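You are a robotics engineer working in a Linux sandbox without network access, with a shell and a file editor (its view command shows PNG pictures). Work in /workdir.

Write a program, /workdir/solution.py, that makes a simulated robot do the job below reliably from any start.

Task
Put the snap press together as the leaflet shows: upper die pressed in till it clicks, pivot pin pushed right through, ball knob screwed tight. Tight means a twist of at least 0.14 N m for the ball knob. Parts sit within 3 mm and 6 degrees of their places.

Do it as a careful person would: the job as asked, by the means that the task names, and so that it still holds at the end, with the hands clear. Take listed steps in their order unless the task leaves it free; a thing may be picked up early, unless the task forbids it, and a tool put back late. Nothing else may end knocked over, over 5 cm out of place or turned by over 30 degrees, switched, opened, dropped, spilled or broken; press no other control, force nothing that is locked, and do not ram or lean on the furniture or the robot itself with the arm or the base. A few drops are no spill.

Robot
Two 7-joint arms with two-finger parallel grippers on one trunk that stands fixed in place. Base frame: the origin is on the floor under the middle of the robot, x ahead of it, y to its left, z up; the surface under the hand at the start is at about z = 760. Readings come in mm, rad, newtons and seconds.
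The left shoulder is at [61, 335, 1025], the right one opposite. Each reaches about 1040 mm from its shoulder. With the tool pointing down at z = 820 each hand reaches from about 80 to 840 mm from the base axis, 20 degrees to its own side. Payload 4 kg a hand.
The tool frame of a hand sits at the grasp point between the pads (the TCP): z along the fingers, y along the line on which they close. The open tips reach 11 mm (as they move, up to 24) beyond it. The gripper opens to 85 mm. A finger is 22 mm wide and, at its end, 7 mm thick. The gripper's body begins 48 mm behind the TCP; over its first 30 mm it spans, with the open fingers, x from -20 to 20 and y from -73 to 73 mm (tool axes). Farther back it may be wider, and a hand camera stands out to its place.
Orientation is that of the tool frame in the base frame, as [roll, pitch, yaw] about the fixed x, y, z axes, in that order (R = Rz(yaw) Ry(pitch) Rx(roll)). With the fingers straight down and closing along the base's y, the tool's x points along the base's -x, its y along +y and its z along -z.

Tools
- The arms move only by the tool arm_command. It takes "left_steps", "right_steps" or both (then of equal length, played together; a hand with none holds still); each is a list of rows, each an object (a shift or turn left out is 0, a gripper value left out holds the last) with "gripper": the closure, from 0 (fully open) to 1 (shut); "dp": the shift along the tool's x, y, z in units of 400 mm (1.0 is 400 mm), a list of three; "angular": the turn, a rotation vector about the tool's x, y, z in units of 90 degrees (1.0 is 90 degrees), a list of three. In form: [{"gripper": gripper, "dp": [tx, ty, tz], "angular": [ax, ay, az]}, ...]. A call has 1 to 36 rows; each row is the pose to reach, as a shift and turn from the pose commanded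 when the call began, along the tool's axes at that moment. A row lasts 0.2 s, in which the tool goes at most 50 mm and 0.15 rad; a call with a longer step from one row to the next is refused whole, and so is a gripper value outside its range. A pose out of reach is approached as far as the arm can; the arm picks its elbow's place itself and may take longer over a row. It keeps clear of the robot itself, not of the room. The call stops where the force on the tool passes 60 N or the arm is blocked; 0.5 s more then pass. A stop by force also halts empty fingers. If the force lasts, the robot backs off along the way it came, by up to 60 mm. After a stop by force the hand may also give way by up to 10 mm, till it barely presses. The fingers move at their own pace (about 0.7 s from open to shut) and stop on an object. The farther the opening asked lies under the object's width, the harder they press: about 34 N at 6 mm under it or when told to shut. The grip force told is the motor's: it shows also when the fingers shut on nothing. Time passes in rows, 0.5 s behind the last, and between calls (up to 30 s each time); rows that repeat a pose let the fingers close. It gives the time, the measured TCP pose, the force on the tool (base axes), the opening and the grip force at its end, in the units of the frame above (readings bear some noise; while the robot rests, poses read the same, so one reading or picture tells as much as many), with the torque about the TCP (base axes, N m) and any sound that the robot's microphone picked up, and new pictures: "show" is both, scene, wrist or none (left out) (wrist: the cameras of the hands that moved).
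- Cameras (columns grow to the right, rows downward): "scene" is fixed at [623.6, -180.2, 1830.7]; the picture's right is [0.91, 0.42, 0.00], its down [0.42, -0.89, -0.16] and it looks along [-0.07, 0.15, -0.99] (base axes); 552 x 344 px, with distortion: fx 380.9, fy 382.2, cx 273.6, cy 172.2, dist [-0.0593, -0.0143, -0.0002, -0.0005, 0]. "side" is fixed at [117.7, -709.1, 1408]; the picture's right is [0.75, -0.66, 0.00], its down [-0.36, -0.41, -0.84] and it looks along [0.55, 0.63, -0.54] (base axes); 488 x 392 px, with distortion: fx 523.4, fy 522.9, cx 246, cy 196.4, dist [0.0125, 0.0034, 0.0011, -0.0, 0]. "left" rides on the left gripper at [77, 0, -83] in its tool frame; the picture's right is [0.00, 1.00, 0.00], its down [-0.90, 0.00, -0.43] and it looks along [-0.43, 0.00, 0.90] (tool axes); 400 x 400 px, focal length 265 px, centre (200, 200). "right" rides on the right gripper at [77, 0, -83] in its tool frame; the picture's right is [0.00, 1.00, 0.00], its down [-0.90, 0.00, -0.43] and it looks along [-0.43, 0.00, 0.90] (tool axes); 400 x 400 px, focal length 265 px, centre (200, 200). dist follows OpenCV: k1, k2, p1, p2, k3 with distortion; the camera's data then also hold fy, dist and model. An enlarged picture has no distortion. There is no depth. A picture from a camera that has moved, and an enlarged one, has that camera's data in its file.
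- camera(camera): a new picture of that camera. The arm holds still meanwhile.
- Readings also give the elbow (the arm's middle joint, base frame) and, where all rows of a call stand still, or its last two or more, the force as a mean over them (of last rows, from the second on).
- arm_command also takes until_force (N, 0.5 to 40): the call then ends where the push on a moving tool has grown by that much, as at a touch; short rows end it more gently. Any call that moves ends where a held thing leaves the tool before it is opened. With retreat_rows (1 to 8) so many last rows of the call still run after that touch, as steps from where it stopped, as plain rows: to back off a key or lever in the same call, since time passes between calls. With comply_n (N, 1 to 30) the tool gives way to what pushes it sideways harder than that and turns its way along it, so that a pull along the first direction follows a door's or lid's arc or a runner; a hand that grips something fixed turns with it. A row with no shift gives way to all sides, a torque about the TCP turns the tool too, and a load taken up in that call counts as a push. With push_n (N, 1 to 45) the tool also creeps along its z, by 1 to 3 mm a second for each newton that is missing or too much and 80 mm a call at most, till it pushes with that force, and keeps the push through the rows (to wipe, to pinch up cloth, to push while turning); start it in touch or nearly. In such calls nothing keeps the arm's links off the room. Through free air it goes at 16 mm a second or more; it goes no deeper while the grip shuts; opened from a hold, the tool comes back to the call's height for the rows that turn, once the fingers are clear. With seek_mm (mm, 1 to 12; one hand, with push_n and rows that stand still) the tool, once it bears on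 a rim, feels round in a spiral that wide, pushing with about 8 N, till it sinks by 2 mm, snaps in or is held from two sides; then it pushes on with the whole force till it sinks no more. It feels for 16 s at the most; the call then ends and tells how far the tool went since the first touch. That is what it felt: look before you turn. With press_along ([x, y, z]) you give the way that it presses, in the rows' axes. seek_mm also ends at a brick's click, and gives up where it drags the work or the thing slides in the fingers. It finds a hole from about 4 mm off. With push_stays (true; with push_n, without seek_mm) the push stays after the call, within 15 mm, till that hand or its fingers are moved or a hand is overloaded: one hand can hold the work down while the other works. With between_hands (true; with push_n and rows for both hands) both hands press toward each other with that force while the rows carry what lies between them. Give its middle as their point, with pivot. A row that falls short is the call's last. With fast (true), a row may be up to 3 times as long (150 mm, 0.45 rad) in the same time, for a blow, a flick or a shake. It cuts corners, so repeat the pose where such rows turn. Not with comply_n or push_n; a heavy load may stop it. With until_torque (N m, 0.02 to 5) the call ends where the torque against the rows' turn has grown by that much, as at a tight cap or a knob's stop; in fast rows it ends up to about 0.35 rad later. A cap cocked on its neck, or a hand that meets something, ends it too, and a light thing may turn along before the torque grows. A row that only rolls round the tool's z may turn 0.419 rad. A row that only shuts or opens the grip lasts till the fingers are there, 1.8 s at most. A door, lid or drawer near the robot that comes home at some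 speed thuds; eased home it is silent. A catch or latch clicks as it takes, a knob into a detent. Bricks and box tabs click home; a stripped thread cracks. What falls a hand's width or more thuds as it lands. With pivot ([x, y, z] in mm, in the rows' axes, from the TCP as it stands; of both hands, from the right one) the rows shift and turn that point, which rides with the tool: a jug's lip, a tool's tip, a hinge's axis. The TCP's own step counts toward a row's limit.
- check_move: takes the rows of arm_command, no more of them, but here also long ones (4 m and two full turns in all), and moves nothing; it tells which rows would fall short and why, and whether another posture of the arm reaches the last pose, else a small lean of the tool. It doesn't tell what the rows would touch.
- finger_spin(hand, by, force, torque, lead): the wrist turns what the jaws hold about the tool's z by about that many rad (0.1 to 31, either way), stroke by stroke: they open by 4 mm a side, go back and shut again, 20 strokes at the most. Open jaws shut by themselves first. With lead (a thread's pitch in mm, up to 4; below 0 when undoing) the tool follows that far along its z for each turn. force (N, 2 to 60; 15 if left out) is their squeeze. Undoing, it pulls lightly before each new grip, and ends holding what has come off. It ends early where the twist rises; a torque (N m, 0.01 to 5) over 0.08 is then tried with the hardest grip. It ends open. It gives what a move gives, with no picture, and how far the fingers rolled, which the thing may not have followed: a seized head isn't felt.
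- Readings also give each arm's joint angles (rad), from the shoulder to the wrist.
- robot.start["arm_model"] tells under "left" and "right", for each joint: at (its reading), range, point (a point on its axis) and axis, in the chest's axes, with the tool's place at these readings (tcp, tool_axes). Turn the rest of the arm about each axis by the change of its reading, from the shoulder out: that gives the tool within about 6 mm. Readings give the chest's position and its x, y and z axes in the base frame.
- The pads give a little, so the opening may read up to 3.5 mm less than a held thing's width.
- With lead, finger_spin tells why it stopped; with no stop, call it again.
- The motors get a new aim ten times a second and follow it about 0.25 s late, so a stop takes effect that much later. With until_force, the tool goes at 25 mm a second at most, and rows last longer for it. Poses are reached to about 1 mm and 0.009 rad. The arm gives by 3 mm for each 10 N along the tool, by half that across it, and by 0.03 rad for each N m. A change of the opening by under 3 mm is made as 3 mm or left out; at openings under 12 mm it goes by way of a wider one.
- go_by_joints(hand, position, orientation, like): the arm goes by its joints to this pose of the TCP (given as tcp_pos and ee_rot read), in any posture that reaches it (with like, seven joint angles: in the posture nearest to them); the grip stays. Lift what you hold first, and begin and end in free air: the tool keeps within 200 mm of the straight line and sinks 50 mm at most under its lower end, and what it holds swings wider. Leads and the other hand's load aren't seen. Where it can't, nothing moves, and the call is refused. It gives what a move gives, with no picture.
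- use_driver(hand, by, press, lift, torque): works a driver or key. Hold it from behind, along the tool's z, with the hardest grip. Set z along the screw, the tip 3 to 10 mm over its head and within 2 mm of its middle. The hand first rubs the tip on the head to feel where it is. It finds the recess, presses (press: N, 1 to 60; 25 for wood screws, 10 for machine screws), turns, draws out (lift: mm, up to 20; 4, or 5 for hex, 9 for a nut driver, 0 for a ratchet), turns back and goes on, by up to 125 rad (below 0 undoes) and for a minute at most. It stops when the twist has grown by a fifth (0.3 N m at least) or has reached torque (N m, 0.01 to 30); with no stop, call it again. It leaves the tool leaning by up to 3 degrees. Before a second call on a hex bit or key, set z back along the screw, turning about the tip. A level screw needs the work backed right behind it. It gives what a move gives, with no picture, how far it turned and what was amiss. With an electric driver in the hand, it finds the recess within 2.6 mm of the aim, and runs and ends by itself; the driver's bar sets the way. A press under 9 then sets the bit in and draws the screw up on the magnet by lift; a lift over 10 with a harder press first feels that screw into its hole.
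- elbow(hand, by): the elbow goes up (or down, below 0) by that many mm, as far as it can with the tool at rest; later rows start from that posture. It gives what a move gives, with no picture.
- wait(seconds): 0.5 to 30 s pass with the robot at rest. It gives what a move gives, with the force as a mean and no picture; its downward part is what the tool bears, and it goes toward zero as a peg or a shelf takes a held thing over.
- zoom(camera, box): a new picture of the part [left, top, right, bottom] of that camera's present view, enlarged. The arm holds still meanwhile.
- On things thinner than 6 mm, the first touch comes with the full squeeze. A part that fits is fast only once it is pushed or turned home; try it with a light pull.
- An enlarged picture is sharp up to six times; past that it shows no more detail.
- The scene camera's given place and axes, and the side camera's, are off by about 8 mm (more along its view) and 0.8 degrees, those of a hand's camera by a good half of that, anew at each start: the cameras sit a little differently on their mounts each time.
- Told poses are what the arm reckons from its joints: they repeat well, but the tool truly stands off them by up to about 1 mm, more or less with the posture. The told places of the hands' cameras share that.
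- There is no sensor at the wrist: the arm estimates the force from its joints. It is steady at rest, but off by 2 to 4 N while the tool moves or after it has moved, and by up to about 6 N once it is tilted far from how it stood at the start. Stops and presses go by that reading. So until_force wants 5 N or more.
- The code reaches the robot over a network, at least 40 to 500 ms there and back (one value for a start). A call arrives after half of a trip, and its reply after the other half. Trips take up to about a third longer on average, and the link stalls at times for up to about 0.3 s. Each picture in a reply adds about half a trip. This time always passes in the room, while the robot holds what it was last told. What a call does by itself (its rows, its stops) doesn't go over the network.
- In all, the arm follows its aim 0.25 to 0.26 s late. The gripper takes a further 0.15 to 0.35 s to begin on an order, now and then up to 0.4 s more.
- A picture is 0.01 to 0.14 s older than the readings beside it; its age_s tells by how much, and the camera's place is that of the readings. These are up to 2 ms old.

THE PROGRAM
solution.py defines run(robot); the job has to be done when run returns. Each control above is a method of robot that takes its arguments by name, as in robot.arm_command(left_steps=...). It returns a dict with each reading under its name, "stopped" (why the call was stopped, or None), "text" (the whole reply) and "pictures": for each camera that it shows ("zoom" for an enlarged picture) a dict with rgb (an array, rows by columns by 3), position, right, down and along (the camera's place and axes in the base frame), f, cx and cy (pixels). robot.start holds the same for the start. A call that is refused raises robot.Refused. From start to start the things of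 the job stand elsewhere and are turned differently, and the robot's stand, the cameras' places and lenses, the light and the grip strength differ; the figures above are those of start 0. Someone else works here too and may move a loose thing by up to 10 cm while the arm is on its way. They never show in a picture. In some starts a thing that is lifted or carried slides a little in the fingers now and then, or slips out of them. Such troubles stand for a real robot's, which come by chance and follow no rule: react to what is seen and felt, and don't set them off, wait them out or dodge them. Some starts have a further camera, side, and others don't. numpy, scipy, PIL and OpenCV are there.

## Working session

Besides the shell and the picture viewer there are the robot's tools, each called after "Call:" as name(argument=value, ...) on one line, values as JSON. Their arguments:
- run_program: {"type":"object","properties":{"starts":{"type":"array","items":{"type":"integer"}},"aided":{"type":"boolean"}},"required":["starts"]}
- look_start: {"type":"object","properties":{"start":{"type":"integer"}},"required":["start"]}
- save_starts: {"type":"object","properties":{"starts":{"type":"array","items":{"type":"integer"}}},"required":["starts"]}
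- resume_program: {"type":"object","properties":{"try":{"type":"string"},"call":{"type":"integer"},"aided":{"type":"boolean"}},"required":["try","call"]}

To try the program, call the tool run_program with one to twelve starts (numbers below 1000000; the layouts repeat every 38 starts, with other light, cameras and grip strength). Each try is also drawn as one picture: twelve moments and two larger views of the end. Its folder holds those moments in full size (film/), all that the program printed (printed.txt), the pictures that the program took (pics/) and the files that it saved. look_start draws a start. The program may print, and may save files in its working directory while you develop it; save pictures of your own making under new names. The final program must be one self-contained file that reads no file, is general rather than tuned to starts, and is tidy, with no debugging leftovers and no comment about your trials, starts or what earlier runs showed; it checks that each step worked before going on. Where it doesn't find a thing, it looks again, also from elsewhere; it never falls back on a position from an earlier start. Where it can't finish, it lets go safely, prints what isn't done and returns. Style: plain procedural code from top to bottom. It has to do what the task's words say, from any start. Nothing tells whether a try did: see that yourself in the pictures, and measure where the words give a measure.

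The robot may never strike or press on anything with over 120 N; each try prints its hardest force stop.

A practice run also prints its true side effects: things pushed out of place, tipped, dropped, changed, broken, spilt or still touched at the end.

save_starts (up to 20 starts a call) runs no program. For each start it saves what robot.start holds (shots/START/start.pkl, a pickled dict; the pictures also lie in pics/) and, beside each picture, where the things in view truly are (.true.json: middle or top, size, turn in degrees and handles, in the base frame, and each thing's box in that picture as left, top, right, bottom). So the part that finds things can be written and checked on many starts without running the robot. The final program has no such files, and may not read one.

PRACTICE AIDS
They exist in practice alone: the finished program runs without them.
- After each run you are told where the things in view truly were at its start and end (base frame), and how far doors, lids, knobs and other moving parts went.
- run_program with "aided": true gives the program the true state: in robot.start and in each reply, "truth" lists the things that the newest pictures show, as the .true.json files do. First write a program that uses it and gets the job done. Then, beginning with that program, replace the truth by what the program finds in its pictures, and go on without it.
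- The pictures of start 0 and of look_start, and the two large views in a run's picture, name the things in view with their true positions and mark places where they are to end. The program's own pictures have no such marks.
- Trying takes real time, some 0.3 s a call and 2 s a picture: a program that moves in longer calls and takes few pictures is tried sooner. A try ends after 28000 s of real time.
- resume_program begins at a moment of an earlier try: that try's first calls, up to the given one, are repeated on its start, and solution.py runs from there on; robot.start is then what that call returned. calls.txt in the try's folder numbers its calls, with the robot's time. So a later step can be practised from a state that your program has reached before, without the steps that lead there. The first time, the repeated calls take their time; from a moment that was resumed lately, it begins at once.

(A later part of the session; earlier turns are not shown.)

```bash
cd /workdir/dev; cat p3a_take.py p3c_find.py
```

```text
# ---------------------------------------------------------------- taking pictures

WORK_AREA = grid(np.arange(300, 851, 50), np.arange(-400, 401, 50), TABLE)


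def told_pose(picture):
    pose = shift(*picture["position"])
    pose[:3, :3] = Rotation.from_matrix(np.array([picture[key] for key in ("right", "down", "along")]).T).as_matrix()
    return pose


def whole_robot():
    centres, radii = zip(*(body_balls(hand, posture(hand), hand_balls(opening(hand))) for hand in HANDS))
    return np.c_[np.concatenate(centres, 1)[0], np.concatenate(radii)]


def enlarged(camera, box):
    picture = call("zoom", camera=camera, box=[float(edge) for edge in box])["pictures"]["zoom"]
    return {"camera": camera, "told": told_pose(picture), "f": picture["f"], "rgb": picture["rgb"],
            "centre": np.array([picture["cx"], picture["cy"]]), "robot": whole_robot(), "nudge": np.eye(4)}


def eye_of(view):
    return view["told"] @ eyes[view["camera"]] @ view["nudge"]


def pixels(view, points):
    local = placed(inv(eye_of(view)), points)
    return view["centre"] - 0.5 + view["f"] * local[..., :2] / np.maximum(local[..., 2:], 1)


def shoot(hand, points, margin):
    """A picture by the hand's camera that just takes in these points."""
    local = placed(inv(tool(hand) @ CAMERA @ eyes[hand]), points)
    spots = 200 + 265 * local[:, :2] / np.maximum(local[:, 2:], 1)
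    half = np.clip(np.ptp(spots, axis=0).max() / 2 + 265 * margin / max(local[:, 2].mean(), 1), 34, 200)
    middle = np.clip((spots.min(0) + spots.max(0)) / 2, half, 400 - half)
    return enlarged(hand, np.r_[middle - half, middle + half])


def ball_shade(eye, points, balls):
    """How far the line from the eye to each point stays off each ball."""
    rays, centres = points - eye, balls[:, :3] - eye
    lengths = norm(rays, axis=-1, keepdims=True)
    along = rays / lengths @ centres.T
    nearest = np.clip(along, 0, lengths)
    return np.sqrt(np.maximum((centres ** 2).sum(1) - 2 * nearest * along + nearest ** 2, 0)) - balls[:, 3]


def solid_shade(eye, points, piece, skip):
    """Whether a solid hides each point from the eye, not counting the last skip mm."""
    rays = unit(eye - points)
    room, closing = piece["reach"] - 0.15 - points @ piece["normals"].T, rays @ piece["normals"].T
    crossing = room / np.where(abs(closing) < 1e-9, 1e-9, closing)
    enter = np.where(closing <= -1e-9, crossing, skip).max(1)
    leave = np.where(closing > -1e-9, crossing, norm(eye - points, axis=1, keepdims=True)).min(1)
    return leave > enter


def hidden(eye, points, poses, skip, own=None):
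    """Whether any solid but their own hides each of the points from the eye."""
    pieces = [(pose, piece) for name, pose in poses.items() for piece in SHAPES[name]["solids"] if piece is not own]
    balls = np.array([np.r_[(pose @ piece["middle"])[:3], piece["radius"]] for pose, piece in pieces]).reshape(-1, 4)
    shaded = np.zeros(len(points), bool)
    for (pose, piece), near in zip(pieces, (ball_shade(eye, points, balls) < 0).T):
        near = near & ~shaded
        if near.any():
            shaded[near] = solid_shade(placed(inv(pose), [eye])[0], placed(inv(pose), points[near]), piece, skip)
    return shaded


def park(hand):
    """Take the hand out of the other's way and out of the scene camera's view."""
    eye = told_pose(link["pictures"]["scene"])[:3, 3]
    spots = np.array([shift(x, SIDE[hand] * y, z) @ turn("z", angle) @ DOWN
                      for x, y, z in ((340, 480, 1100), (220, 600, 1050), (330, 650, 1020)) for angle in range(0, 360, 60)])
    angles = best_postures(hand, spots[:, None], scene(), robot_balls(hand))[0]
    centres, radii = body_balls(hand, angles, tool_balls(hand))
    shade = [np.mean(ball_shade(eye, WORK_AREA, np.c_[balls, radii]).min(1) < 10) for balls in centres]
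    if norm(spots[:, :3, 3] - tool(hand)[:3, 3], axis=1).min() > 20:
        go_to_best(hand, spots, 30 * np.array(shade))
    arms[hand].setdefault("parked", posture(hand))


def overview(zoom=3):
    """The scene camera's picture of the work area, put together from enlarged ones."""
    whole = call("camera", camera="scene")["pictures"]["scene"]
    height, width = whole["rgb"].shape[:2]
    size = (width * zoom, height * zoom)
    view = {"camera": "scene", "told": told_pose(whole), "f": whole["f"] * zoom, "robot": whole_robot(),
            "centre": np.array([whole["cx"], whole["cy"]]) * zoom, "nudge": np.eye(4)}

    def lens(f, centre):
        return np.array([[f, 0, centre[0] - 0.5], [0, f, centre[1] - 0.5], [0, 0, 1]])

    wide = lens(whole["f"], (whole["cx"], whole["cy"]))
    wide[1, 1] = whole.get("fy", whole["f"])
    maps = cv2.initUndistortRectifyMap(wide, np.array(whole.get("dist", np.zeros(5))), None,
                                       lens(view["f"], view["centre"]), size, cv2.CV_32FC1)
    rgb = cv2.remap(whole["rgb"], *maps, cv2.INTER_CUBIC).astype(np.float32)
    tiles = np.floor(pixels(view, WORK_AREA) / (width, height)).astype(int)
    for column, row in itertools.product(range(zoom), repeat=2):
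        if (tiles == (column, row)).all(1).sum() > 2:
            part = enlarged("scene", np.array([column * width, row * height, (column + 1) * width, (row + 1) * height]) / zoom)
            warp = lens(view["f"], view["centre"]) @ (inv(view["told"]) @ part["told"])[:3, :3] @ inv(lens(part["f"], part["centre"]))
            sharp = cv2.warpPerspective(part["rgb"], warp, size, borderMode=cv2.BORDER_REPLICATE).astype(np.float32)
            inside = cv2.warpPerspective(np.ones((height, width), np.uint8), warp, size, flags=cv2.INTER_NEAREST) > 0
            rgb[inside] = sharp[inside] * np.median((rgb[inside] + 1) / (sharp[inside] + 1), axis=0)
    view["rgb"] = rgb.clip(0, 255).astype(np.uint8)
    return view


def go_and_look(hand, points, distances, slopes=(35, 50, 65, 80), unlike=(), prefer=None):
    """Bring the hand's camera where it sees these points, from another side than the views in unlike."""
    points = np.asarray(points, float)
    middle = points.mean(0)
    cameras = np.array([shift(*middle) @ turn("z", side) @ turn("y", 90 + slope) @ turn("z", roll - 90) @ shift(z=-distance)
                        for side in range(0, 360, 20) for slope in slopes for distance in distances
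                        for roll in (0, 90, 180, 270)])
    poses = cameras @ inv(CAMERA)
    poses = poses[all_postures(hand, poses)[3]]
    other = OTHER[hand]
    centres, radii = body_balls(other, posture(other), hand_balls(opening(other)))
    spots, index = np.unique((poses @ CAMERA)[:, :3, 3].round(1), axis=0, return_inverse=True)
    extra = np.zeros(len(spots))
    for k, eye in enumerate(spots):
        extra[k] = 6 * np.mean(hidden(eye, points, scene(), 25) | (ball_shade(eye, points, np.c_[centres[0], radii]).min(1) < 0))
        for view in unlike:
            apart = degrees_between(unit(middle - eye), unit(middle - eye_of(view)[:3, 3]))
            extra[k] += 4 * max(0, 1 - min(apart, 180 - apart) / 55)
        if prefer is not None:
            extra[k] += prefer(unit(middle - eye))
    return len(poses) > 0 and go_to_best(hand, poses, extra[index.ravel()])


# ---------------------------------------------------------------- finding and measuring the parts

# How far a pose may be off, in mm along and degrees about its axes.
FIRM = np.array([1.5, 1.5, 0.3, 0.1, 0.1, 0.4])
GRIPPED = np.array([3, 0.8, 3, 2, 7, 2])
SEATED = np.array([1.5, 1.5, 2.5, 1.5, 1.5, 1.5])
FORKED = np.array([1.5, 1.2, 0.6, 0.5, 0.5, 1.2])
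PINNED = np.array([0.4, 1.2, 0.2, 0.5, 0.06, 1.2])
CLOSE_UP = {"distances": (190, 260), "slopes": (12, 25, 40, 60)}


def spot(name, view, ruled_out=()):
    """The thing's likeliest pose in a wide view, and how well the view bears it out."""
    if "top" not in view:
        view["top"] = table_top(view)
    known = {other: pose for other, pose in scene([name]).items() if name != "frame" or other not in fitted}
    free = ~covered(view, rivals(name, known) + [(name, pose) for pose in ruled_out]) & (view["top"] | (name == "leaflet"))
    rough = candidates(name, view, np.array([650, -60]), 520, free)[0][1]
    return recognise(name, [view], middle_of(name, rough), 60 if name in ("leaflet", "frame") else 15, known)


def survey(view, names):
    """Place those of these things that the scene camera's view doesn't show where they were."""
    for name in names:
        before = support(name, scene(), view)[0] if name in things else 0
        if before < 0.6:
            pose, share = spot(name, view)
            if share > before:
                things[name] = pose


def novelties(view):
    """Points on the table where the scene camera shows something new that no known thing explains, the plainest first."""
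    first, eye = link["first view"], eye_of(view)
    ratio = cv2.GaussianBlur(np.log((view["rgb"] + np.float32(12)) / (first["rgb"] + np.float32(12))), (0, 0), 1.2)
    broad = cv2.medianBlur((cv2.resize(ratio, None, fx=0.25, fy=0.25) * 100 + 128).clip(0, 255).astype(np.uint8), 21)
    ratio -= (cv2.resize(broad, ratio.shape[1::-1]) - np.float32(128)) / 100
    new = ramp(norm(ratio, axis=2), 0.2, 0.5) * ramp(sum(colours(view)[colour] for colour in ("grey", "red", "brass")), 0, 0.5)
    new *= ~covered(view, [(name, pose) for name, pose in scene().items() if name in SEATS])
    _, labels, _, middles = cv2.connectedComponentsWithStats((cv2.GaussianBlur(new, (0, 0), 4) > 0.2).astype(np.uint8))
    rays = np.c_[(middles[1:] + 0.5 - view["centre"]) / view["f"], np.ones(len(middles) - 1)] @ eye[:3, :3].T
    points = eye[:3, 3] + rays * (TABLE + 15 - eye[2, 3]) / rays[:, 2:]
    sizes = np.bincount(labels.ravel(), new.ravel())[1:] * ((eye[2, 3] - TABLE) / view["f"]) ** 2
    sizes *= (ball_shade(eye[:3, 3], points, np.r_[view["robot"], first["robot"]]).min(1) > 25) & (points[:, 0] > 200)
    return [points[k] for k in np.argsort(-sizes)[:3] if sizes[k] > 50]


def loose_parts():
    return [name for name in LOOKS if name in SEATS and name not in fitted and name not in [part[0] for part in held.values()]]


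def look(points, margin, views=(), distances=(220, 290), slopes=(40, 55, 70, 85), hands=HANDS):
    """A view of the points from another side than the given views, by a hand that can get there, or None."""
    for hand in sorted(hands, key=lambda hand: (hand in held, norm(arms[hand]["shoulder"] - points.mean(0)))):
        if len(hands) > 1:
            park(OTHER[hand])
        if go_and_look(hand, points, distances, slopes, views):
            return shoot(hand, points, margin)
    return None


def sweep():
    """Views of the whole work area by the hands' cameras."""
    for y, x in itertools.product((0, -300, 300), (440, 720)):
        if view := look(grid((x - 20, x + 20), (y - 20, y + 20), TABLE), 190, (), (430, 500), (62, 75, 88)):
            yield view


def clear_overview():
    for hand in HANDS:
        park(hand)
    return overview()


def find_frame(whole):
    """Place the frame by the scene camera's view or, failing that, by the hands' cameras."""
    for view in itertools.chain([whole], sweep()):
        pose, share = spot("frame", view)
        if share > 0.45:
            things["frame"] = pose
            return
    raise Setback("the frame was not found")


def calibrate_hand(hand):
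    """Correct the told place of the hand's camera by views of the frame from afar and from near."""
    tried, sights = [], []
    for _ in range(6):
        if len(sights) < 3 and (view := look(corners("frame", things["frame"])[::5], 5, tried, (300, 380), (35, 50, 65, 80), [hand])):
            tried.append(view)
            sights += [view] * sight_frame(view)
    if not sights:
        raise Setback(f"the {hand} camera doesn't see the frame")
    things["frame"] = calibrate(sights)
    for _ in range(2):
        head = placed(things["frame"], grid((-20, 60), (-20, 20), (115, 165)))
        view = look(head, 50, sights[3:], (150, 190), (20, 35, 50, 65), [hand])
        if view and align(view, things, things["frame"], ASKEW / 2):
            sights.append(view)
    things["frame"] = calibrate(sights)
    park(hand)


def survey_all(view, names):
    survey(view, names + loose_parts())
    find_holders(view)
    survey(view, ["rest"])


def get_bearings():
    """Find the frame and all round it, and use the frame to correct the cameras' told places."""
    whole = clear_overview()
    things.clear()
    survey_all(whole, ["leaflet", "frame"])
    if "frame" not in things or support("frame", things, whole)[0] < 0.45:
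        find_frame(whole)
    for hand in HANDS:
        calibrate_hand(hand)
    if sight_frame(whole):
        eyes["scene"], whole["nudge"] = eyes["scene"] @ whole["nudge"], LEVEL
    for name in set(things) - {"frame"}:
        del things[name]
    survey_all(whole, ["leaflet"])
    link["first view"] = {key: whole[key] for key in ("rgb", "robot")}
    link["places"] = np.array([middle_of(name, things[name])[:2] for name in things if name != "leaflet"])


def examine(name, guess):
    """Look for the part round a guessed pose from two sides, or three if it lies in an odd way; gives whether it is there."""
    views, pose, share = [], guess, 0
    things[name] = guess
    for finder, enough in ((recognise, 1), (recognise, 0.8), (recognise_fallen, 0.75)):
        close = share > 0.6 and finder is recognise
        views += filter(None, [look(corners(name, pose if close else guess), 45 if close else 70, views)])
        if views:
            pose, share = finder(name, views, middle_of(name, guess), 40, scene([name]), [pose if share else guess])
        if share > enough:
            break
    else:
        del things[name]
        return False
    things[name] = pose
    for other in [other for other in things if other not in (name, "frame", "leaflet", "lever")]:
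        if norm(things[other][:2, 3] - middle_of(name, pose)[:2]) < 90:
            seen = refined(other, things[other], views, scene([other]), STANDING / 3)
            if borne_out(other, {**scene(), other: seen}, views)[0] > 0.7:
                things[other] = seen
    return True


def leads(name):
    """Poses round which the part may be: where it was last seen, then what the scene camera shows, then the hands' cameras."""
    if name in things:
        yield things[name]
    whole, ruled_out = clear_overview(), []
    survey(whole, [other for other in loose_parts() if other != name])
    for point in novelties(whole):
        pose, share = recognise(name, [whole], point, 60 if name == "lever" else 15, scene())
        yield pose if share > 0.7 else shift(*point[:2]) @ laid(name, LEVEL)
    for view in itertools.chain([whole] * 2, sweep()):
        pose, share = spot(name, view, ruled_out)
        if share:
            ruled_out.append(pose)
            yield pose


def locate(name):
    if not any(examine(name, guess) for guess in leads(name)):
        raise Setback(f"the {name} was not found")


def measure(name, expected, axes, spread, views):
    """The pose of a part near the press, found together with the frame's, or None if it isn't about there."""
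    poses = {**scene(), name: expected}
    free = {"frame": (things["frame"], FIRM, things["frame"])}
    if name == "knob" and "lever" in fitted:
        seat = things["frame"] @ SEATS["lever"]
        free["lever"] = seat, PINNED, seat
    for base, (origin, play, _) in free.items():
        poses[base] = snap(base, poses, views, origin, 1.3 * play)
    for view in views:
        share, length = support("frame", poses, view)
        if share < 0.65 and length > 80:
            align(view, poses, poses["frame"], ASKEW * (0.5, 0.5, 0.4, 0.3, 0.3, 0.4))
    poses = fit(views, poses, free, (1.5, 1))
    share, length = borne_out("frame", poses, views)
    if share < 0.42 and length > 200:
        raise Setback("the frame isn't where it was")
    for wider in (1, 2.5):
        poses[name] = expected
        for part in (1, 0.6, 0.3):
            poses[name] = snap(name, poses, views, axes, spread * wider * part)
        poses = fit(views, poses, {**free, name: (axes, spread * wider, expected)}, (1.5, 1, 0.7, 0.5))
        if borne_out(name, poses, views)[0] > 0.65 - wider / 20:
            things["frame"] = poses["frame"]
            if "lever" in free:
                fitted["lever"] = inv(poses["frame"]) @ poses["lever"]
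            return poses[name]
    return None


def measure_held(hand, views):
    """Correct the held part's pose in the hand by these views; gives whether they show it."""
    name, carried, width = held[hand]
    pose = measure(name, tool(hand) @ carried, tool(hand) @ shift(z=tip(width) - 7), GRIPPED, views)
    if pose is not None:
        held[hand] = name, inv(tool(hand)) @ pose, width
    return pose is not None


def as_told(view, pose):
    """A pose found with this view, as the arm that took the view reckons it."""
    return view["told"] @ eyes[view["camera"]] @ inv(eye_of(view)) @ pose


def last_look(hand, name):
    """The part's pose as this hand reckons it, seen just before the hand goes for it."""
    view = shoot(hand, corners(name, scene()[name]), 20)
    pose = refined(name, scene()[name], [view], scene([name]), FIRM * (1, 1, 1.5, 1, 1, 2))
    if support(name, {**scene(), name: pose}, view)[0] < 0.4:
        raise Setback(f"the {name} is no longer where it was")
    return as_told(view, pose)
```

```bash
cd /workdir/dev; cat p3b_see.py
```

```text
# ---------------------------------------------------------------- finding things by colour

def laid(name, tilt, lift=0.0):
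    """The thing tilted so, with its middle over the origin and its lowest point at lift."""
    points = placed(tilt, np.vstack([piece["points"] for piece in SHAPES[name]["solids"]]))
    low, high = points.min(0), points.max(0)
    return shift(*-(low + high)[:2] / 2, TABLE + lift - low[2]) @ tilt


# For each thing: its colour, and the ways it can rest as (tilt, height, headings to try, how unusual that is).
LOOKS = {
    "leaflet": ("print", [(LEVEL, 0, 60, 0)]),
    "frame": ("green", [(LEVEL, 1.6, 48, 0)]),
    "knob": ("red", [(LEVEL, 26, 1, 0), (LEVEL, 0, 1, 0.05)]),
    "lower die": ("brass", [(LEVEL, 10.5, 1, 0), (LEVEL, 0, 1, 0.02), (DOWN, 0, 1, 0.1), (FLAT, 0, 12, 0.1)]),
    "lever": ("steel", [(LEVEL, 8.2, 90, 0), (LEVEL, 0, 90, 0), (turn("x", 90), 0, 90, 0), (turn("x", -90), 0, 90, 0)]),
    "ram": ("steel", [(turn("z", angle), 6, 1, 0) for angle in (0, 22.5, 45, 67.5)] + [(DOWN, 0, 1, 0.2), (turn("y", 84), 0, 36, 0.1)]),
    "spring": ("dark", [(LEVEL, 0, 1, 0), (FLAT, 0, 12, 0.1)]),
    "pin": ("grey", [(FLAT, 8.7, 36, 0), (turn("y", 82), 0, 36, 0.05), (DOWN, 0, 1, 0.3)]),
    "upper die": ("grey", [(LEVEL, 0, 1, 0), (FLAT, 0, 12, 0.1)]),
    "rest": ("beech", [(LEVEL, 0, 60, 0)]),
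}
HOLDERS = ("rack", "cradle", "rest")


def ramp(value, low, high):
    return np.clip((value - low) / (high - low), 0, 1)


def colours(view):
    """How far each pixel has each colour, judged against the table's wood."""
    if "colours" not in view:
        logs = np.log(cv2.GaussianBlur(view["rgb"].astype(np.float32), (0, 0), 0.8) + 4)
        tones = np.dstack([logs[..., 0] - logs[..., 1], logs[..., 1] - logs[..., 2], logs[..., 1]])
        sample, wood = tones[::4, ::4].reshape(-1, 3), np.array([0.22, 0.22, 4.9])
        for _ in range(4):
            like = norm((sample - wood) / (0.12, 0.14, 0.8), axis=1) < 1
            wood = np.median(sample[like], axis=0) if like.mean() > 0.03 else wood
        a, b, light = cv2.split(tones - wood.astype(np.float32))
        green = np.minimum(ramp(b - a, 0.1, 0.25), ramp(-a, 0.06, 0.14))
        steel = np.minimum(ramp(-a - b, 0.18, 0.34), 1 - green)
        dark = ramp(-light, 0.35, 0.8) * ramp(-a - b, -0.25, 0) * (1 - green)
        near_green = ramp(cv2.blur(green, (len(green) // 6,) * 2), 0, 0.02)
        view["colours"] = {
            "green": green, "steel": steel * ramp(light, -0.9, -0.45), "dark": dark, "grey": np.maximum(steel, dark), "red": ramp(a, 0.35, 0.6),
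            "brass": ramp(b - a, 0.3, 0.55) * ramp(light, -1.3, -0.8) * ramp(a, -0.3, -0.22),
            "print": np.maximum(steel, green) * near_green, "beech": ramp(b - a, 0.03, 0.09) * ramp(light, -0.6, -0.35) * (1 - green),
            "wood": ramp(light, -0.75, -0.45) * ramp(a + b, -0.34, -0.2) * ramp(-abs(a), -0.25, -0.15)}
    return view["colours"]


def draw(size, outlines):
    mask = np.zeros(size, np.uint8)
    for spots in outlines:
        cv2.fillConvexPoly(mask, cv2.convexHull((spots.clip(-9999, 9999) * 16).astype(np.int32)), 1, shift=4)
    return mask


def grown(mask, by):
    return cv2.distanceTransform(1 - mask, cv2.DIST_L2, 3) <= by


def plan_view(view, picture, middle, reach, z, step):
    """A picture laid out on the level plane at z: rows run along y, columns along x."""
    count = 2 * int(reach / step) + 1
    offsets = (np.arange(count) - count // 2) * step
    spots = pixels(view, np.dstack(np.broadcast_arrays(middle[0] + offsets, middle[1] + offsets[:, None], z)))
    return cv2.remap(picture.astype(np.float32), spots.astype(np.float32), None, cv2.INTER_LINEAR, borderValue=0.4)


def stencil(name, pose, eye, z, step, size):
    """Where the thing would show its colour from the eye, and a band all round it, on the plane at z."""
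    def shadow(points):
        return ((eye + (points - eye) * ((z - eye[2]) / (points[:, 2:] - eye[2])))[:, :2]) / step + size // 2

    solids = [placed(pose, piece["points"]) for piece in SHAPES[name]["solids"]]
    whole = draw((size, size), [shadow(points) for points in solids])
    core = whole
    if LOOKS[name][0] == "steel":
        core = draw((size, size), [shadow(points[points[:, 2] > points[:, 2].mean() + 0.1]) for points in solids])
    return core / core.sum(), (band := grown(whole, 9 / step) & ~grown(whole, 2 / step)) / band.sum()


def table_top(view):
    """Where a wide view shows the table, but for large things of paper or cloth on it."""
    light = cv2.GaussianBlur(np.log(view["rgb"][..., 1] + np.float32(4)), (0, 0), 1.5)
    even = (np.hypot(*np.gradient(light)) < 0.025) & (colours(view)["wood"] > 0.5)
    labels = cv2.connectedComponents(cv2.erode(even.astype(np.uint8), np.ones((3, 3))))[1]
    largest = 1 + np.bincount(labels.ravel(), np.exp(4 * light.ravel()), 2)[1:].argmax()
    pixel = (eye_of(view)[2, 3] - TABLE) / view["f"]
    large = grown((~grown((colours(view)["grey"] < 0.5).astype(np.uint8), 28 / pixel)).astype(np.uint8), 45 / pixel)
    return grown(draw(light.shape, [np.argwhere(labels == largest)[:, ::-1].reshape(-1, 2)]), 12 / pixel) & ~large


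def covered(view, poses):
    """Where the view shows these things, given as (name, pose)."""
    return grown(draw(view["rgb"].shape[:2], [pixels(view, placed(pose, piece["points"])) for name, pose in poses
                                              for piece in SHAPES[name]["solids"]]), 4)


def rivals(name, poses):
    """Those of the things, as (name, pose), in whose place this one can't show. A part may rest in a holder."""
    return [(other, pose) for other, pose in poses.items() if other != name and (name in HOLDERS or other not in HOLDERS)]


def candidates(name, view, middle, reach, free):
    """The likeliest (score, pose) for each way that the thing may rest within reach of middle."""
    colour, rests = LOOKS[name]
    own, against = colours(view)[colour] * free, colours(view)[colour] * np.where(free, 1, 0.4)
    eye = eye_of(view)[:3, 3] - (*middle[:2], 0)
    found = []
    for tilt, lift, headings, unusual in rests:
        rest = laid(name, tilt, lift)
        points = placed(rest, np.vstack([piece["points"] for piece in SHAPES[name]["solids"]]))
        z = np.quantile(points[:, 2], 1 if colour == "steel" else 0.5)
        radius = norm(points[:, :2], axis=1).max() + np.ptp(points[:, 2]) * norm(eye[:2]) / (eye[2] - points[:, 2].max()) + 12
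        step = max(1, (reach + radius) / 300, np.ptp(points, axis=0).min() / 30)
        plans = [plan_view(view, picture, middle, reach + radius, z, step) for picture in (own, against)]
        best = []
        for angle in np.arange(headings) * 360 / headings:
            pose = turn("z", angle) @ rest
            core, band = stencil(name, pose, eye, z, step, 2 * int(radius / step) + 1)
            scores = (cv2.matchTemplate(plans[0], core.astype(np.float32), cv2.TM_CCORR)
                      - cv2.matchTemplate(plans[1], band.astype(np.float32), cv2.TM_CCORR))
            _, score, _, spot = cv2.minMaxLoc(scores)
            best.append((score - unusual, shift(*(middle[:2] + (np.array(spot) - len(scores) // 2) * step)) @ pose))
        first = int(np.argmax([score for score, _ in best]))
        opposite = [best[(first + headings // 2 + k) % headings] for k in (-1, 0, 1)]
        found += [best[first], max(opposite, key=lambda entry: entry[0])][:headings]
    return sorted(found, key=lambda entry: -entry[0])


# ---------------------------------------------------------------- fitting shapes to edges

def twist(change):
    pose = spin(np.radians(change[3:]))
    pose[:3, 3] = change[:3]
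    return pose


def outline(name, poses, view, spacing=5):
    """Points on those edges of the thing that this view should show, and the edges' directions there."""
    pose, eye = poses[name], eye_of(view)[:3, 3]
    loops = []
    for piece in SHAPES[name]["solids"]:
        points = placed(pose, piece["points"])
        loops.append((points[cv2.convexHull(pixels(view, points).astype(np.float32), returnPoints=False)[:, 0]], piece))
    for line, facing in SHAPES[name]["lines"]:
        points = placed(pose, line)
        if unit(eye - points[0]) @ pose[:3, :3] @ facing > 0.15:
            loops.append((points, None))
    points, ways = [], []
    for loop, own in loops:
        sides = np.roll(loop, -1, 0) - loop
        lengths = norm(pixels(view, loop + sides) - pixels(view, loop), axis=1).clip(1e-6, 2000)
        at = np.interp(np.arange(spacing / 2, lengths.sum(), spacing), np.r_[0, lengths.cumsum()], np.arange(len(loop) + 1))
        side = at.astype(int)
        spots = loop[side] + (at % 1)[:, None] * sides[side]
        seen = (abs(pixels(view, spots) / view["rgb"].shape[1::-1] - 0.5) < 0.485).all(1)
        for piece in SHAPES[name]["solids"]:
            if own is not None and piece is not own:
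                seen[seen] = (placed(inv(pose), spots[seen]) @ piece["normals"].T - piece["reach"]).max(1) > 0.3
        seen[seen] = ~hidden(eye, spots[seen], poses, 1.5, own)
        points.append(spots[seen])
        ways.append(unit(sides[side][seen]))
    points, ways = np.vstack(points), np.vstack(ways)
    balls = view["robot"][norm(view["robot"][:, :3] - eye, axis=1) > view["robot"][:, 3] + 12]
    seen = ball_shade(eye, points, balls).min(1) > 1
    return points[seen], ways[seen]


def across(view, points, ways):
    """The edges' places in the picture, their normals there, and the size of a pixel at them."""
    spots = pixels(view, points)
    normals = unit((pixels(view, points + 0.1 * ways) - spots)[:, ::-1] * (1, -1))
    return spots, normals, placed(inv(eye_of(view)), points)[:, 2] / view["f"]


def edge_maps(view):
    """The picture's tones, its grain, and for eight directions the fifths of pixels to the next edge and the next strong one."""
    if "edges" not in view:
        tones = cv2.GaussianBlur(np.sqrt(view["rgb"].astype(np.float32) * 255), (0, 0), 0.8)
        dx, dy = (cv2.Sobel(tones, cv2.CV_32F, *order) for order in ((1, 0), (0, 1)))
        angle = np.arctan2(2 * (dx * dy).sum(2), (dx * dx - dy * dy).sum(2)) / 2
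        size = np.sqrt((dx * dx + dy * dy).sum(2))
        grain = max(float(np.median(size)), 4.0)
        edges = cv2.Canny(*((size * f(angle)).astype(np.int16) for f in (np.cos, np.sin)), 2.2 * grain, 3.5 * grain, L2gradient=True) > 0
        gaps = np.zeros((2, 8, *size.shape), np.uint8)
        for (level, kept), k in itertools.product(enumerate((edges, edges & (size > 7 * grain))), range(8)):
            blank = ~(kept & (np.cos(2 * angle - k * np.pi / 4) > 0.68))
            gaps[level, k] = (5 * cv2.distanceTransform(blank.astype(np.uint8), cv2.DIST_L2, 3) + 0.5).clip(0, 255)
        view["edges"] = tones, grain / 8, gaps
    return view["edges"]


def direction_of(normals):
    return np.round(np.arctan2(normals[:, 1], normals[:, 0]) * 8 / np.pi).astype(int) % 8


def edge_gaps(view, spots, normals):
    gaps = edge_maps(view)[2]
    spots = np.clip(spots + 0.5, 0, np.array(gaps.shape[:1:-1]) - 1).astype(int)
    return gaps[:, direction_of(normals), spots[..., 1], spots[..., 0]] / np.float32(5)


def nearest_edges(view, spots, normals, reach):
    """How far along its normal the edge next to each spot lies, and how clear that edge is."""
    tones, grain, _ = edge_maps(view)
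    steps = np.arange(-reach - 1, reach + 1.01, 0.5)
    rays = spots[:, None] + steps[:, None] * normals[:, None]
    profile = sum(cv2.remap(tones, (rays + side * normals[:, None, ::-1] * (1, -1)).astype(np.float32), None,
                            cv2.INTER_CUBIC, borderMode=cv2.BORDER_REPLICATE) for side in (-1.5, 0, 1.5)) / 3
    slope = norm(profile[:, 2:] - profile[:, :-2], axis=2)
    before, at, after = slope[:, :-2], slope[:, 1:-1], slope[:, 2:]
    peaks = at * (at >= before) * (at >= after)
    best = np.arange(len(spots)), (peaks * np.exp(-(steps[2:-2] / reach) ** 2)).argmax(1)
    fine = (before - after)[best] / (2 * (before - 2 * at + after)[best] - 1e-9)
    return steps[2:-2][best[1]] + 0.5 * fine.clip(-1, 1), ramp(peaks[best], 1.2 * grain, 4 * grain)


def support(name, poses, view):
    """The share of the thing's outline that the view bears out, and the length of that outline in mm."""
    points, ways = outline(name, poses, view)
    if len(points) < 8:
        return 0.0, 0.0
    spots, normals, sizes = across(view, points, ways)
    return float(np.mean(edge_gaps(view, spots, normals)[0] < 1 + 0.4 / sizes)), 5 * sizes.sum()


def borne_out(name, poses, views):
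    """The share of the thing's outline that the views bear out together, and the length of that outline."""
    shares, lengths = np.array([support(name, poses, view) for view in views]).T
    return shares @ lengths / (lengths.sum() + 5), lengths.sum()


def snap(name, poses, views, axes, spread):
    """The pose, within about the spread along and about the axes, whose outline best meets the edges."""
    seen = []
    for view in views:
        points, ways = outline(name, poses, view, 8)
        if len(points):
            spots, normals, sizes = across(view, points, ways)
            rates = [pixels(view, placed(axes @ twist(change) @ inv(axes), points)) - spots for change in np.eye(6)]
            seen.append((view, spots, normals, sizes, np.reshape(rates, (6, -1))))
    if not seen:
        return poses[name]
    tries = np.r_[np.zeros((1, 6)), chance.normal(0, 1, (1500, 6))]
    for blur, scatter in ((2.0, 0.45), (1.4, 0.25), (1.0, 0.12), (0.7, 0.06), (0.5, 0)):
        meets = [np.exp(-0.5 * (edge_gaps(view, spots + (tries * spread @ rates).reshape(len(tries), -1, 2), normals)
                                / np.maximum(blur / sizes, 1)) ** 2).mean(0) for view, spots, normals, sizes, rates in seen]
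        best = tries[np.argsort(0.004 * (tries ** 2).sum(1) - np.hstack(meets).mean(1))[:30]]
        tries = np.r_[best, np.repeat(best, 20, 0) + chance.normal(0, scatter, (600, 6))]
    return axes @ twist(best[0] * spread) @ inv(axes) @ poses[name]


def fit(views, poses, free, reaches=(2.5, 1.5, 0.8, 0.6), calibrate=False):
    """Refine the poses of the free things (name -> axes, spread, expected pose), and the views' cameras."""
    poses = dict(poses)
    cameras = [views[0]["camera"]] if calibrate else []
    spreads = np.concatenate([spread for _, spread, _ in free.values()] + [NUDGE] * len(views) + [MOUNTING] * calibrate)

    def amount(pose):
        return np.r_[pose[:3, 3], np.degrees(rotation_of(pose))]

    def rates(axes, points, normals):
        local = normals @ axes[:3, :3]
        return np.c_[local, np.radians(np.cross(placed(inv(axes), points), local))]

    for reach in reaches:
        rows, errors, weights = [np.zeros((0, len(spreads)))], [[]], [[]]
        for (k, (name, (axes, _, _))), (v, view) in itertools.product(enumerate(free.items()), enumerate(views)):
            points, ways = outline(name, poses, view)
            if len(points) > 3:
                spots, normals, sizes = across(view, points, ways)
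                offsets, clear = nearest_edges(view, spots, normals, max(2, round(reach / np.median(sizes))))
                eye = eye_of(view)
                normals = np.c_[normals, -(normals * (spots + 0.5 - view["centre"])).sum(1) / view["f"]] @ eye[:3, :3].T
                row = np.zeros((len(points), len(spreads) // 6, 6))
                row[:, k] = rates(axes, points, normals)
                row[:, len(free) + v] = -rates(eye, points, normals)
                if calibrate:
                    row[:, -1] = row[:, len(free) + v]
                rows.append(row.reshape(len(points), -1))
                errors.append(offsets * sizes)
                weights.append(clear / (0.3 + sizes) ** 2)
        rows, errors, weights = np.vstack(rows), np.concatenate(errors), np.concatenate(weights)
        present = np.concatenate([amount(inv(axes) @ poses[name] @ inv(expected) @ axes) for name, (axes, _, expected) in free.items()]
                                 + [amount(view["nudge"]) for view in views] + [amount(eyes[camera]) for camera in cameras])
        change = np.zeros(len(spreads))
        for _ in range(8):
            weighted = rows.T * (weights / (1 + ((errors - rows @ change) / (0.3 * reach)) ** 2))
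            change = np.linalg.solve(weighted @ rows + np.diag(spreads ** -2.0), weighted @ errors - present / spreads ** 2)
        moves = iter([twist(part) for part in change.reshape(-1, 6)])
        for name, (axes, _, _) in free.items():
            poses[name] = axes @ next(moves) @ inv(axes) @ poses[name]
        for view in views:
            view["nudge"] = view["nudge"] @ next(moves)
        for camera in cameras:
            eyes[camera] = eyes[camera] @ next(moves)
    return poses


NUDGE = np.array([0.6, 0.6, 0.6, 0.1, 0.1, 0.1])
MOUNTING = np.array([5, 5, 7, 0.5, 0.5, 0.5])
STANDING = np.array([6, 6, 0.5, 0.1, 0.1, 6])
LYING = np.array([4, 4, 4, 4, 4, 8])
FALLEN = np.array([3, 3, 3, 12, 12, 12])
ASKEW = np.array([4, 4, 5, 0.7, 0.7, 0.5])


def refined(name, pose, views, known, spread):
    """The thing's pose from a rough one."""
    axes = shift(*middle_of(name, pose)) @ turn("z", heading(pose))
    squares = placed(inv(axes), corners(name, pose)) ** 2
    radii = np.sqrt((squares.sum(1, keepdims=True) - squares).max(0))
    spread = np.r_[spread[:3], np.minimum(spread[3:], np.degrees(6 / radii))]
    poses = {**known, name: pose}
    for part in (1, 0.6, 0.3):
        poses[name] = snap(name, poses, views, axes, spread * part)
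    return fit(views, poses, {name: (axes, spread, pose)})[name]


def recognise(name, views, middle, reach, known, guesses=()):
    """The pose of a thing that rests in a plain way within reach of middle, and how well the views bear it out."""
    best, most = (None, 0), 0
    found = candidates(name, views[-1], middle, reach, ~covered(views[-1], rivals(name, known)))
    likely = [(score, rough) for score, rough in found[:5] if score > max(0.15, found[0][0] - 0.3)]
    for score, rough in likely + [(max(found[0][0] - 0.1, 0), guess) for guess in guesses]:
        spread = STANDING if rough[2, 2] > 0.999 and name != "lever" else LYING
        copies = [dict(view) for view in views]
        pose = refined(name, rough, copies, known, spread)
        share, length = borne_out(name, {**known, name: pose}, copies)
        merit = (share - 0.4) * length * (score + 0.5)
        if merit > most:
            best, most = (pose, share), merit
    return best


def scan(name, views, poses, offsets, count):
    """Of all these poses, each moved by all the offsets, a few unlike ones whose outlines best meet the views' edges."""
    middle, layouts, found = middle_of(name, poses[0]), [], []
    for view in views:
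        pixel = norm(middle - eye_of(view)[:3, 3]) / view["f"]
        step = max(1, int(1.6 / pixel))
        near = np.exp(-0.5 * (edge_maps(view)[2][..., ::step, ::step] * np.float32(pixel / 5 / 2)) ** 2).mean(0)
        near = np.pad([layer - 0.6 * cv2.GaussianBlur(layer, (0, 0), 8 / pixel / step) for layer in near], ((0, 0), (201, 201), (201, 201)))
        moves = np.round((pixels(view, middle + offsets) - pixels(view, middle[None])) / step).clip(-200, 200).astype(int)
        moves, index = np.unique(moves @ (1, near.shape[2]), return_inverse=True)
        layouts.append(({**view, "robot": view["robot"][view["robot"][:, 3] > 20]}, pixel, step, near, moves, index))
    for pose in poses:
        scores = np.where(lowest(name, pose) + offsets[:, 2] > TABLE - 3, 0.0, -9.0)
        for view, pixel, step, near, moves, index in layouts:
            points, ways = outline(name, {name: pose}, view, 3 / pixel)
            if len(points) > 8:
                spots, normals, _ = across(view, points, ways)
                columns, rows = (np.round(spots / step).astype(int) + 201).T
                scores += near.take(np.ravel_multi_index((direction_of(normals), rows, columns), near.shape)[:, None] + moves).mean(0)[index]
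        found.append((scores.max(), shift(*offsets[scores.argmax()]) @ pose))
    picks, ends = [], corners(name, LEVEL) * (1 if name == "lever" else UP)
    for _, pose in sorted(found, key=lambda entry: -entry[0]):
        if len(picks) < count and all(abs(placed(pose - other, ends)).max() > 6 for other in picks):
            picks.append(pose)
    return picks


def attitudes(name):
    """Turns that between them cover every way in which the part may lie."""
    count = int(np.clip(np.ptp(corners(name, LEVEL), axis=0).max() ** 2 / 22, 80, 600))
    rolls = {"lever": [turn("z", angle) @ FLAT for angle in (0, 90, 180, 270)], "ram": [LEVEL, turn("z", 45)]}.get(name, [LEVEL])
    tilts = np.degrees(np.arccos(np.linspace(1, 0 if name == "spring" else -1, count)))
    return [turn("z", 137.5 * k) @ turn("y", tilt) @ roll for k, tilt in enumerate(tilts) for roll in rolls]


def tint(name, pose, view):
    """How much more of the part's colour shows inside its outline than round about."""
    whole = draw(view["rgb"].shape[:2], [pixels(view, placed(pose, piece["points"])) for piece in SHAPES[name]["solids"]])
    band = grown(whole, 5 * view["f"] / norm(pose[:3, 3] - eye_of(view)[:3, 3])) & (whole == 0)
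    colour = colours(view)[LOOKS[name][0]]
    return (colour * whole).sum() / (whole.sum() + 1) - 0.5 * (colour * band).sum() / (band.sum() + 1)


def recognise_fallen(name, views, middle, reach, known, guesses=()):
    """The pose of a part that may lie or lean in any way within reach of middle, and how well the views bear it out."""
    centre, size = np.r_[middle[:2], TABLE + 25], np.ptp(corners(name, LEVEL), axis=0)
    steps = np.arange(-reach, reach + 1, 2.0)
    offsets = grid(steps, steps, np.arange(-20, 50, 2.0))
    gaps = room_gap((centre + offsets)[:, None], np.zeros(1), known)
    offsets = offsets[(gaps < max(size) / 2 + 4) & (gaps > -2)]
    poses = [shift(*centre) @ attitude @ shift(*-middle_of(name, LEVEL)) for attitude in attitudes(name)]
    best, most = (None, 0), 0
    for rough in scan(name, views, poses, offsets, 10) + list(guesses):
        copies = [dict(view) for view in views]
        pose = refined(name, refined(name, rough, copies, known, FALLEN), copies, known, FALLEN / 2)
        share, length = borne_out(name, {**known, name: pose}, copies)
        colour = np.mean([tint(name, pose, view) for view in views])
        merit = (share - 0.4) * length ** 0.5 * (colour + 0.3)
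        if merit > most and colour > 0.1 and lowest(name, pose) > TABLE - 4:
            best, most = (pose, share), merit
    return best


def find_holders(view):
    """Add the rack and the cradle, which are told by the parts that rest in them."""
    if "pin" in things and things["pin"][2, 3] > TABLE + 13:
        things["cradle"] = shift(*things["pin"][:2, 3], TABLE) @ turn("z", heading(things["pin"] @ FLAT)) @ shift(x=21)
    racks = [shift(*things[name][:2, 3], TABLE) @ turn("z", angle) @ shift(x=45)
             for name, height in (("ram", 6), ("knob", 26)) if name in things and abs(things[name][2, 3] - TABLE - height) < 3
             for angle in range(0, 360, 6)]
    if racks:
        def merit(rack):
            holes = placed(rack, grid((-45, 0, 45), 0, 0))[:, :2]
            parts = [things[name][:2, 3] for name in ("ram", "knob", "lower die") if name in things]
            return ramp(cdist(holes, parts).min(1), 15, 0).sum() + support("rack", {**things, "rack": rack}, view)[0]
        things["rack"] = refined("rack", max(racks, key=merit), [dict(view)], things, STANDING / 2)


def calibrate(views):
    """Correct a camera's mounting from its views of the frame; gives the frame's pose."""
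    return fit(views, things, {"frame": (things["frame"], STANDING * (5, 5, 0.3, 0.3, 0.3, 1), things["frame"])},
               (1.5, 1, 1, 0.8, 0.6), calibrate=True)["frame"]


def align(view, poses, rough, spread):
    """Nudge the view's camera so that the frame, which shows at about the rough pose, shows in its place."""
    seen = refined("frame", rough, [view], poses if rough is poses["frame"] else {}, spread)
    view["nudge"] = view["nudge"] @ inv(eye_of(view)) @ poses["frame"] @ inv(seen) @ eye_of(view)
    return support("frame", poses, view)[0] > 0.55


def sight_frame(view):
    """Find the frame in a view whose camera may be far off, and align the view with it; gives whether that worked."""
    pose, share = recognise("frame", [view], middle_of("frame", things["frame"]), 45, {})
    return share > 0 and align(view, things, pose, ASKEW)
```

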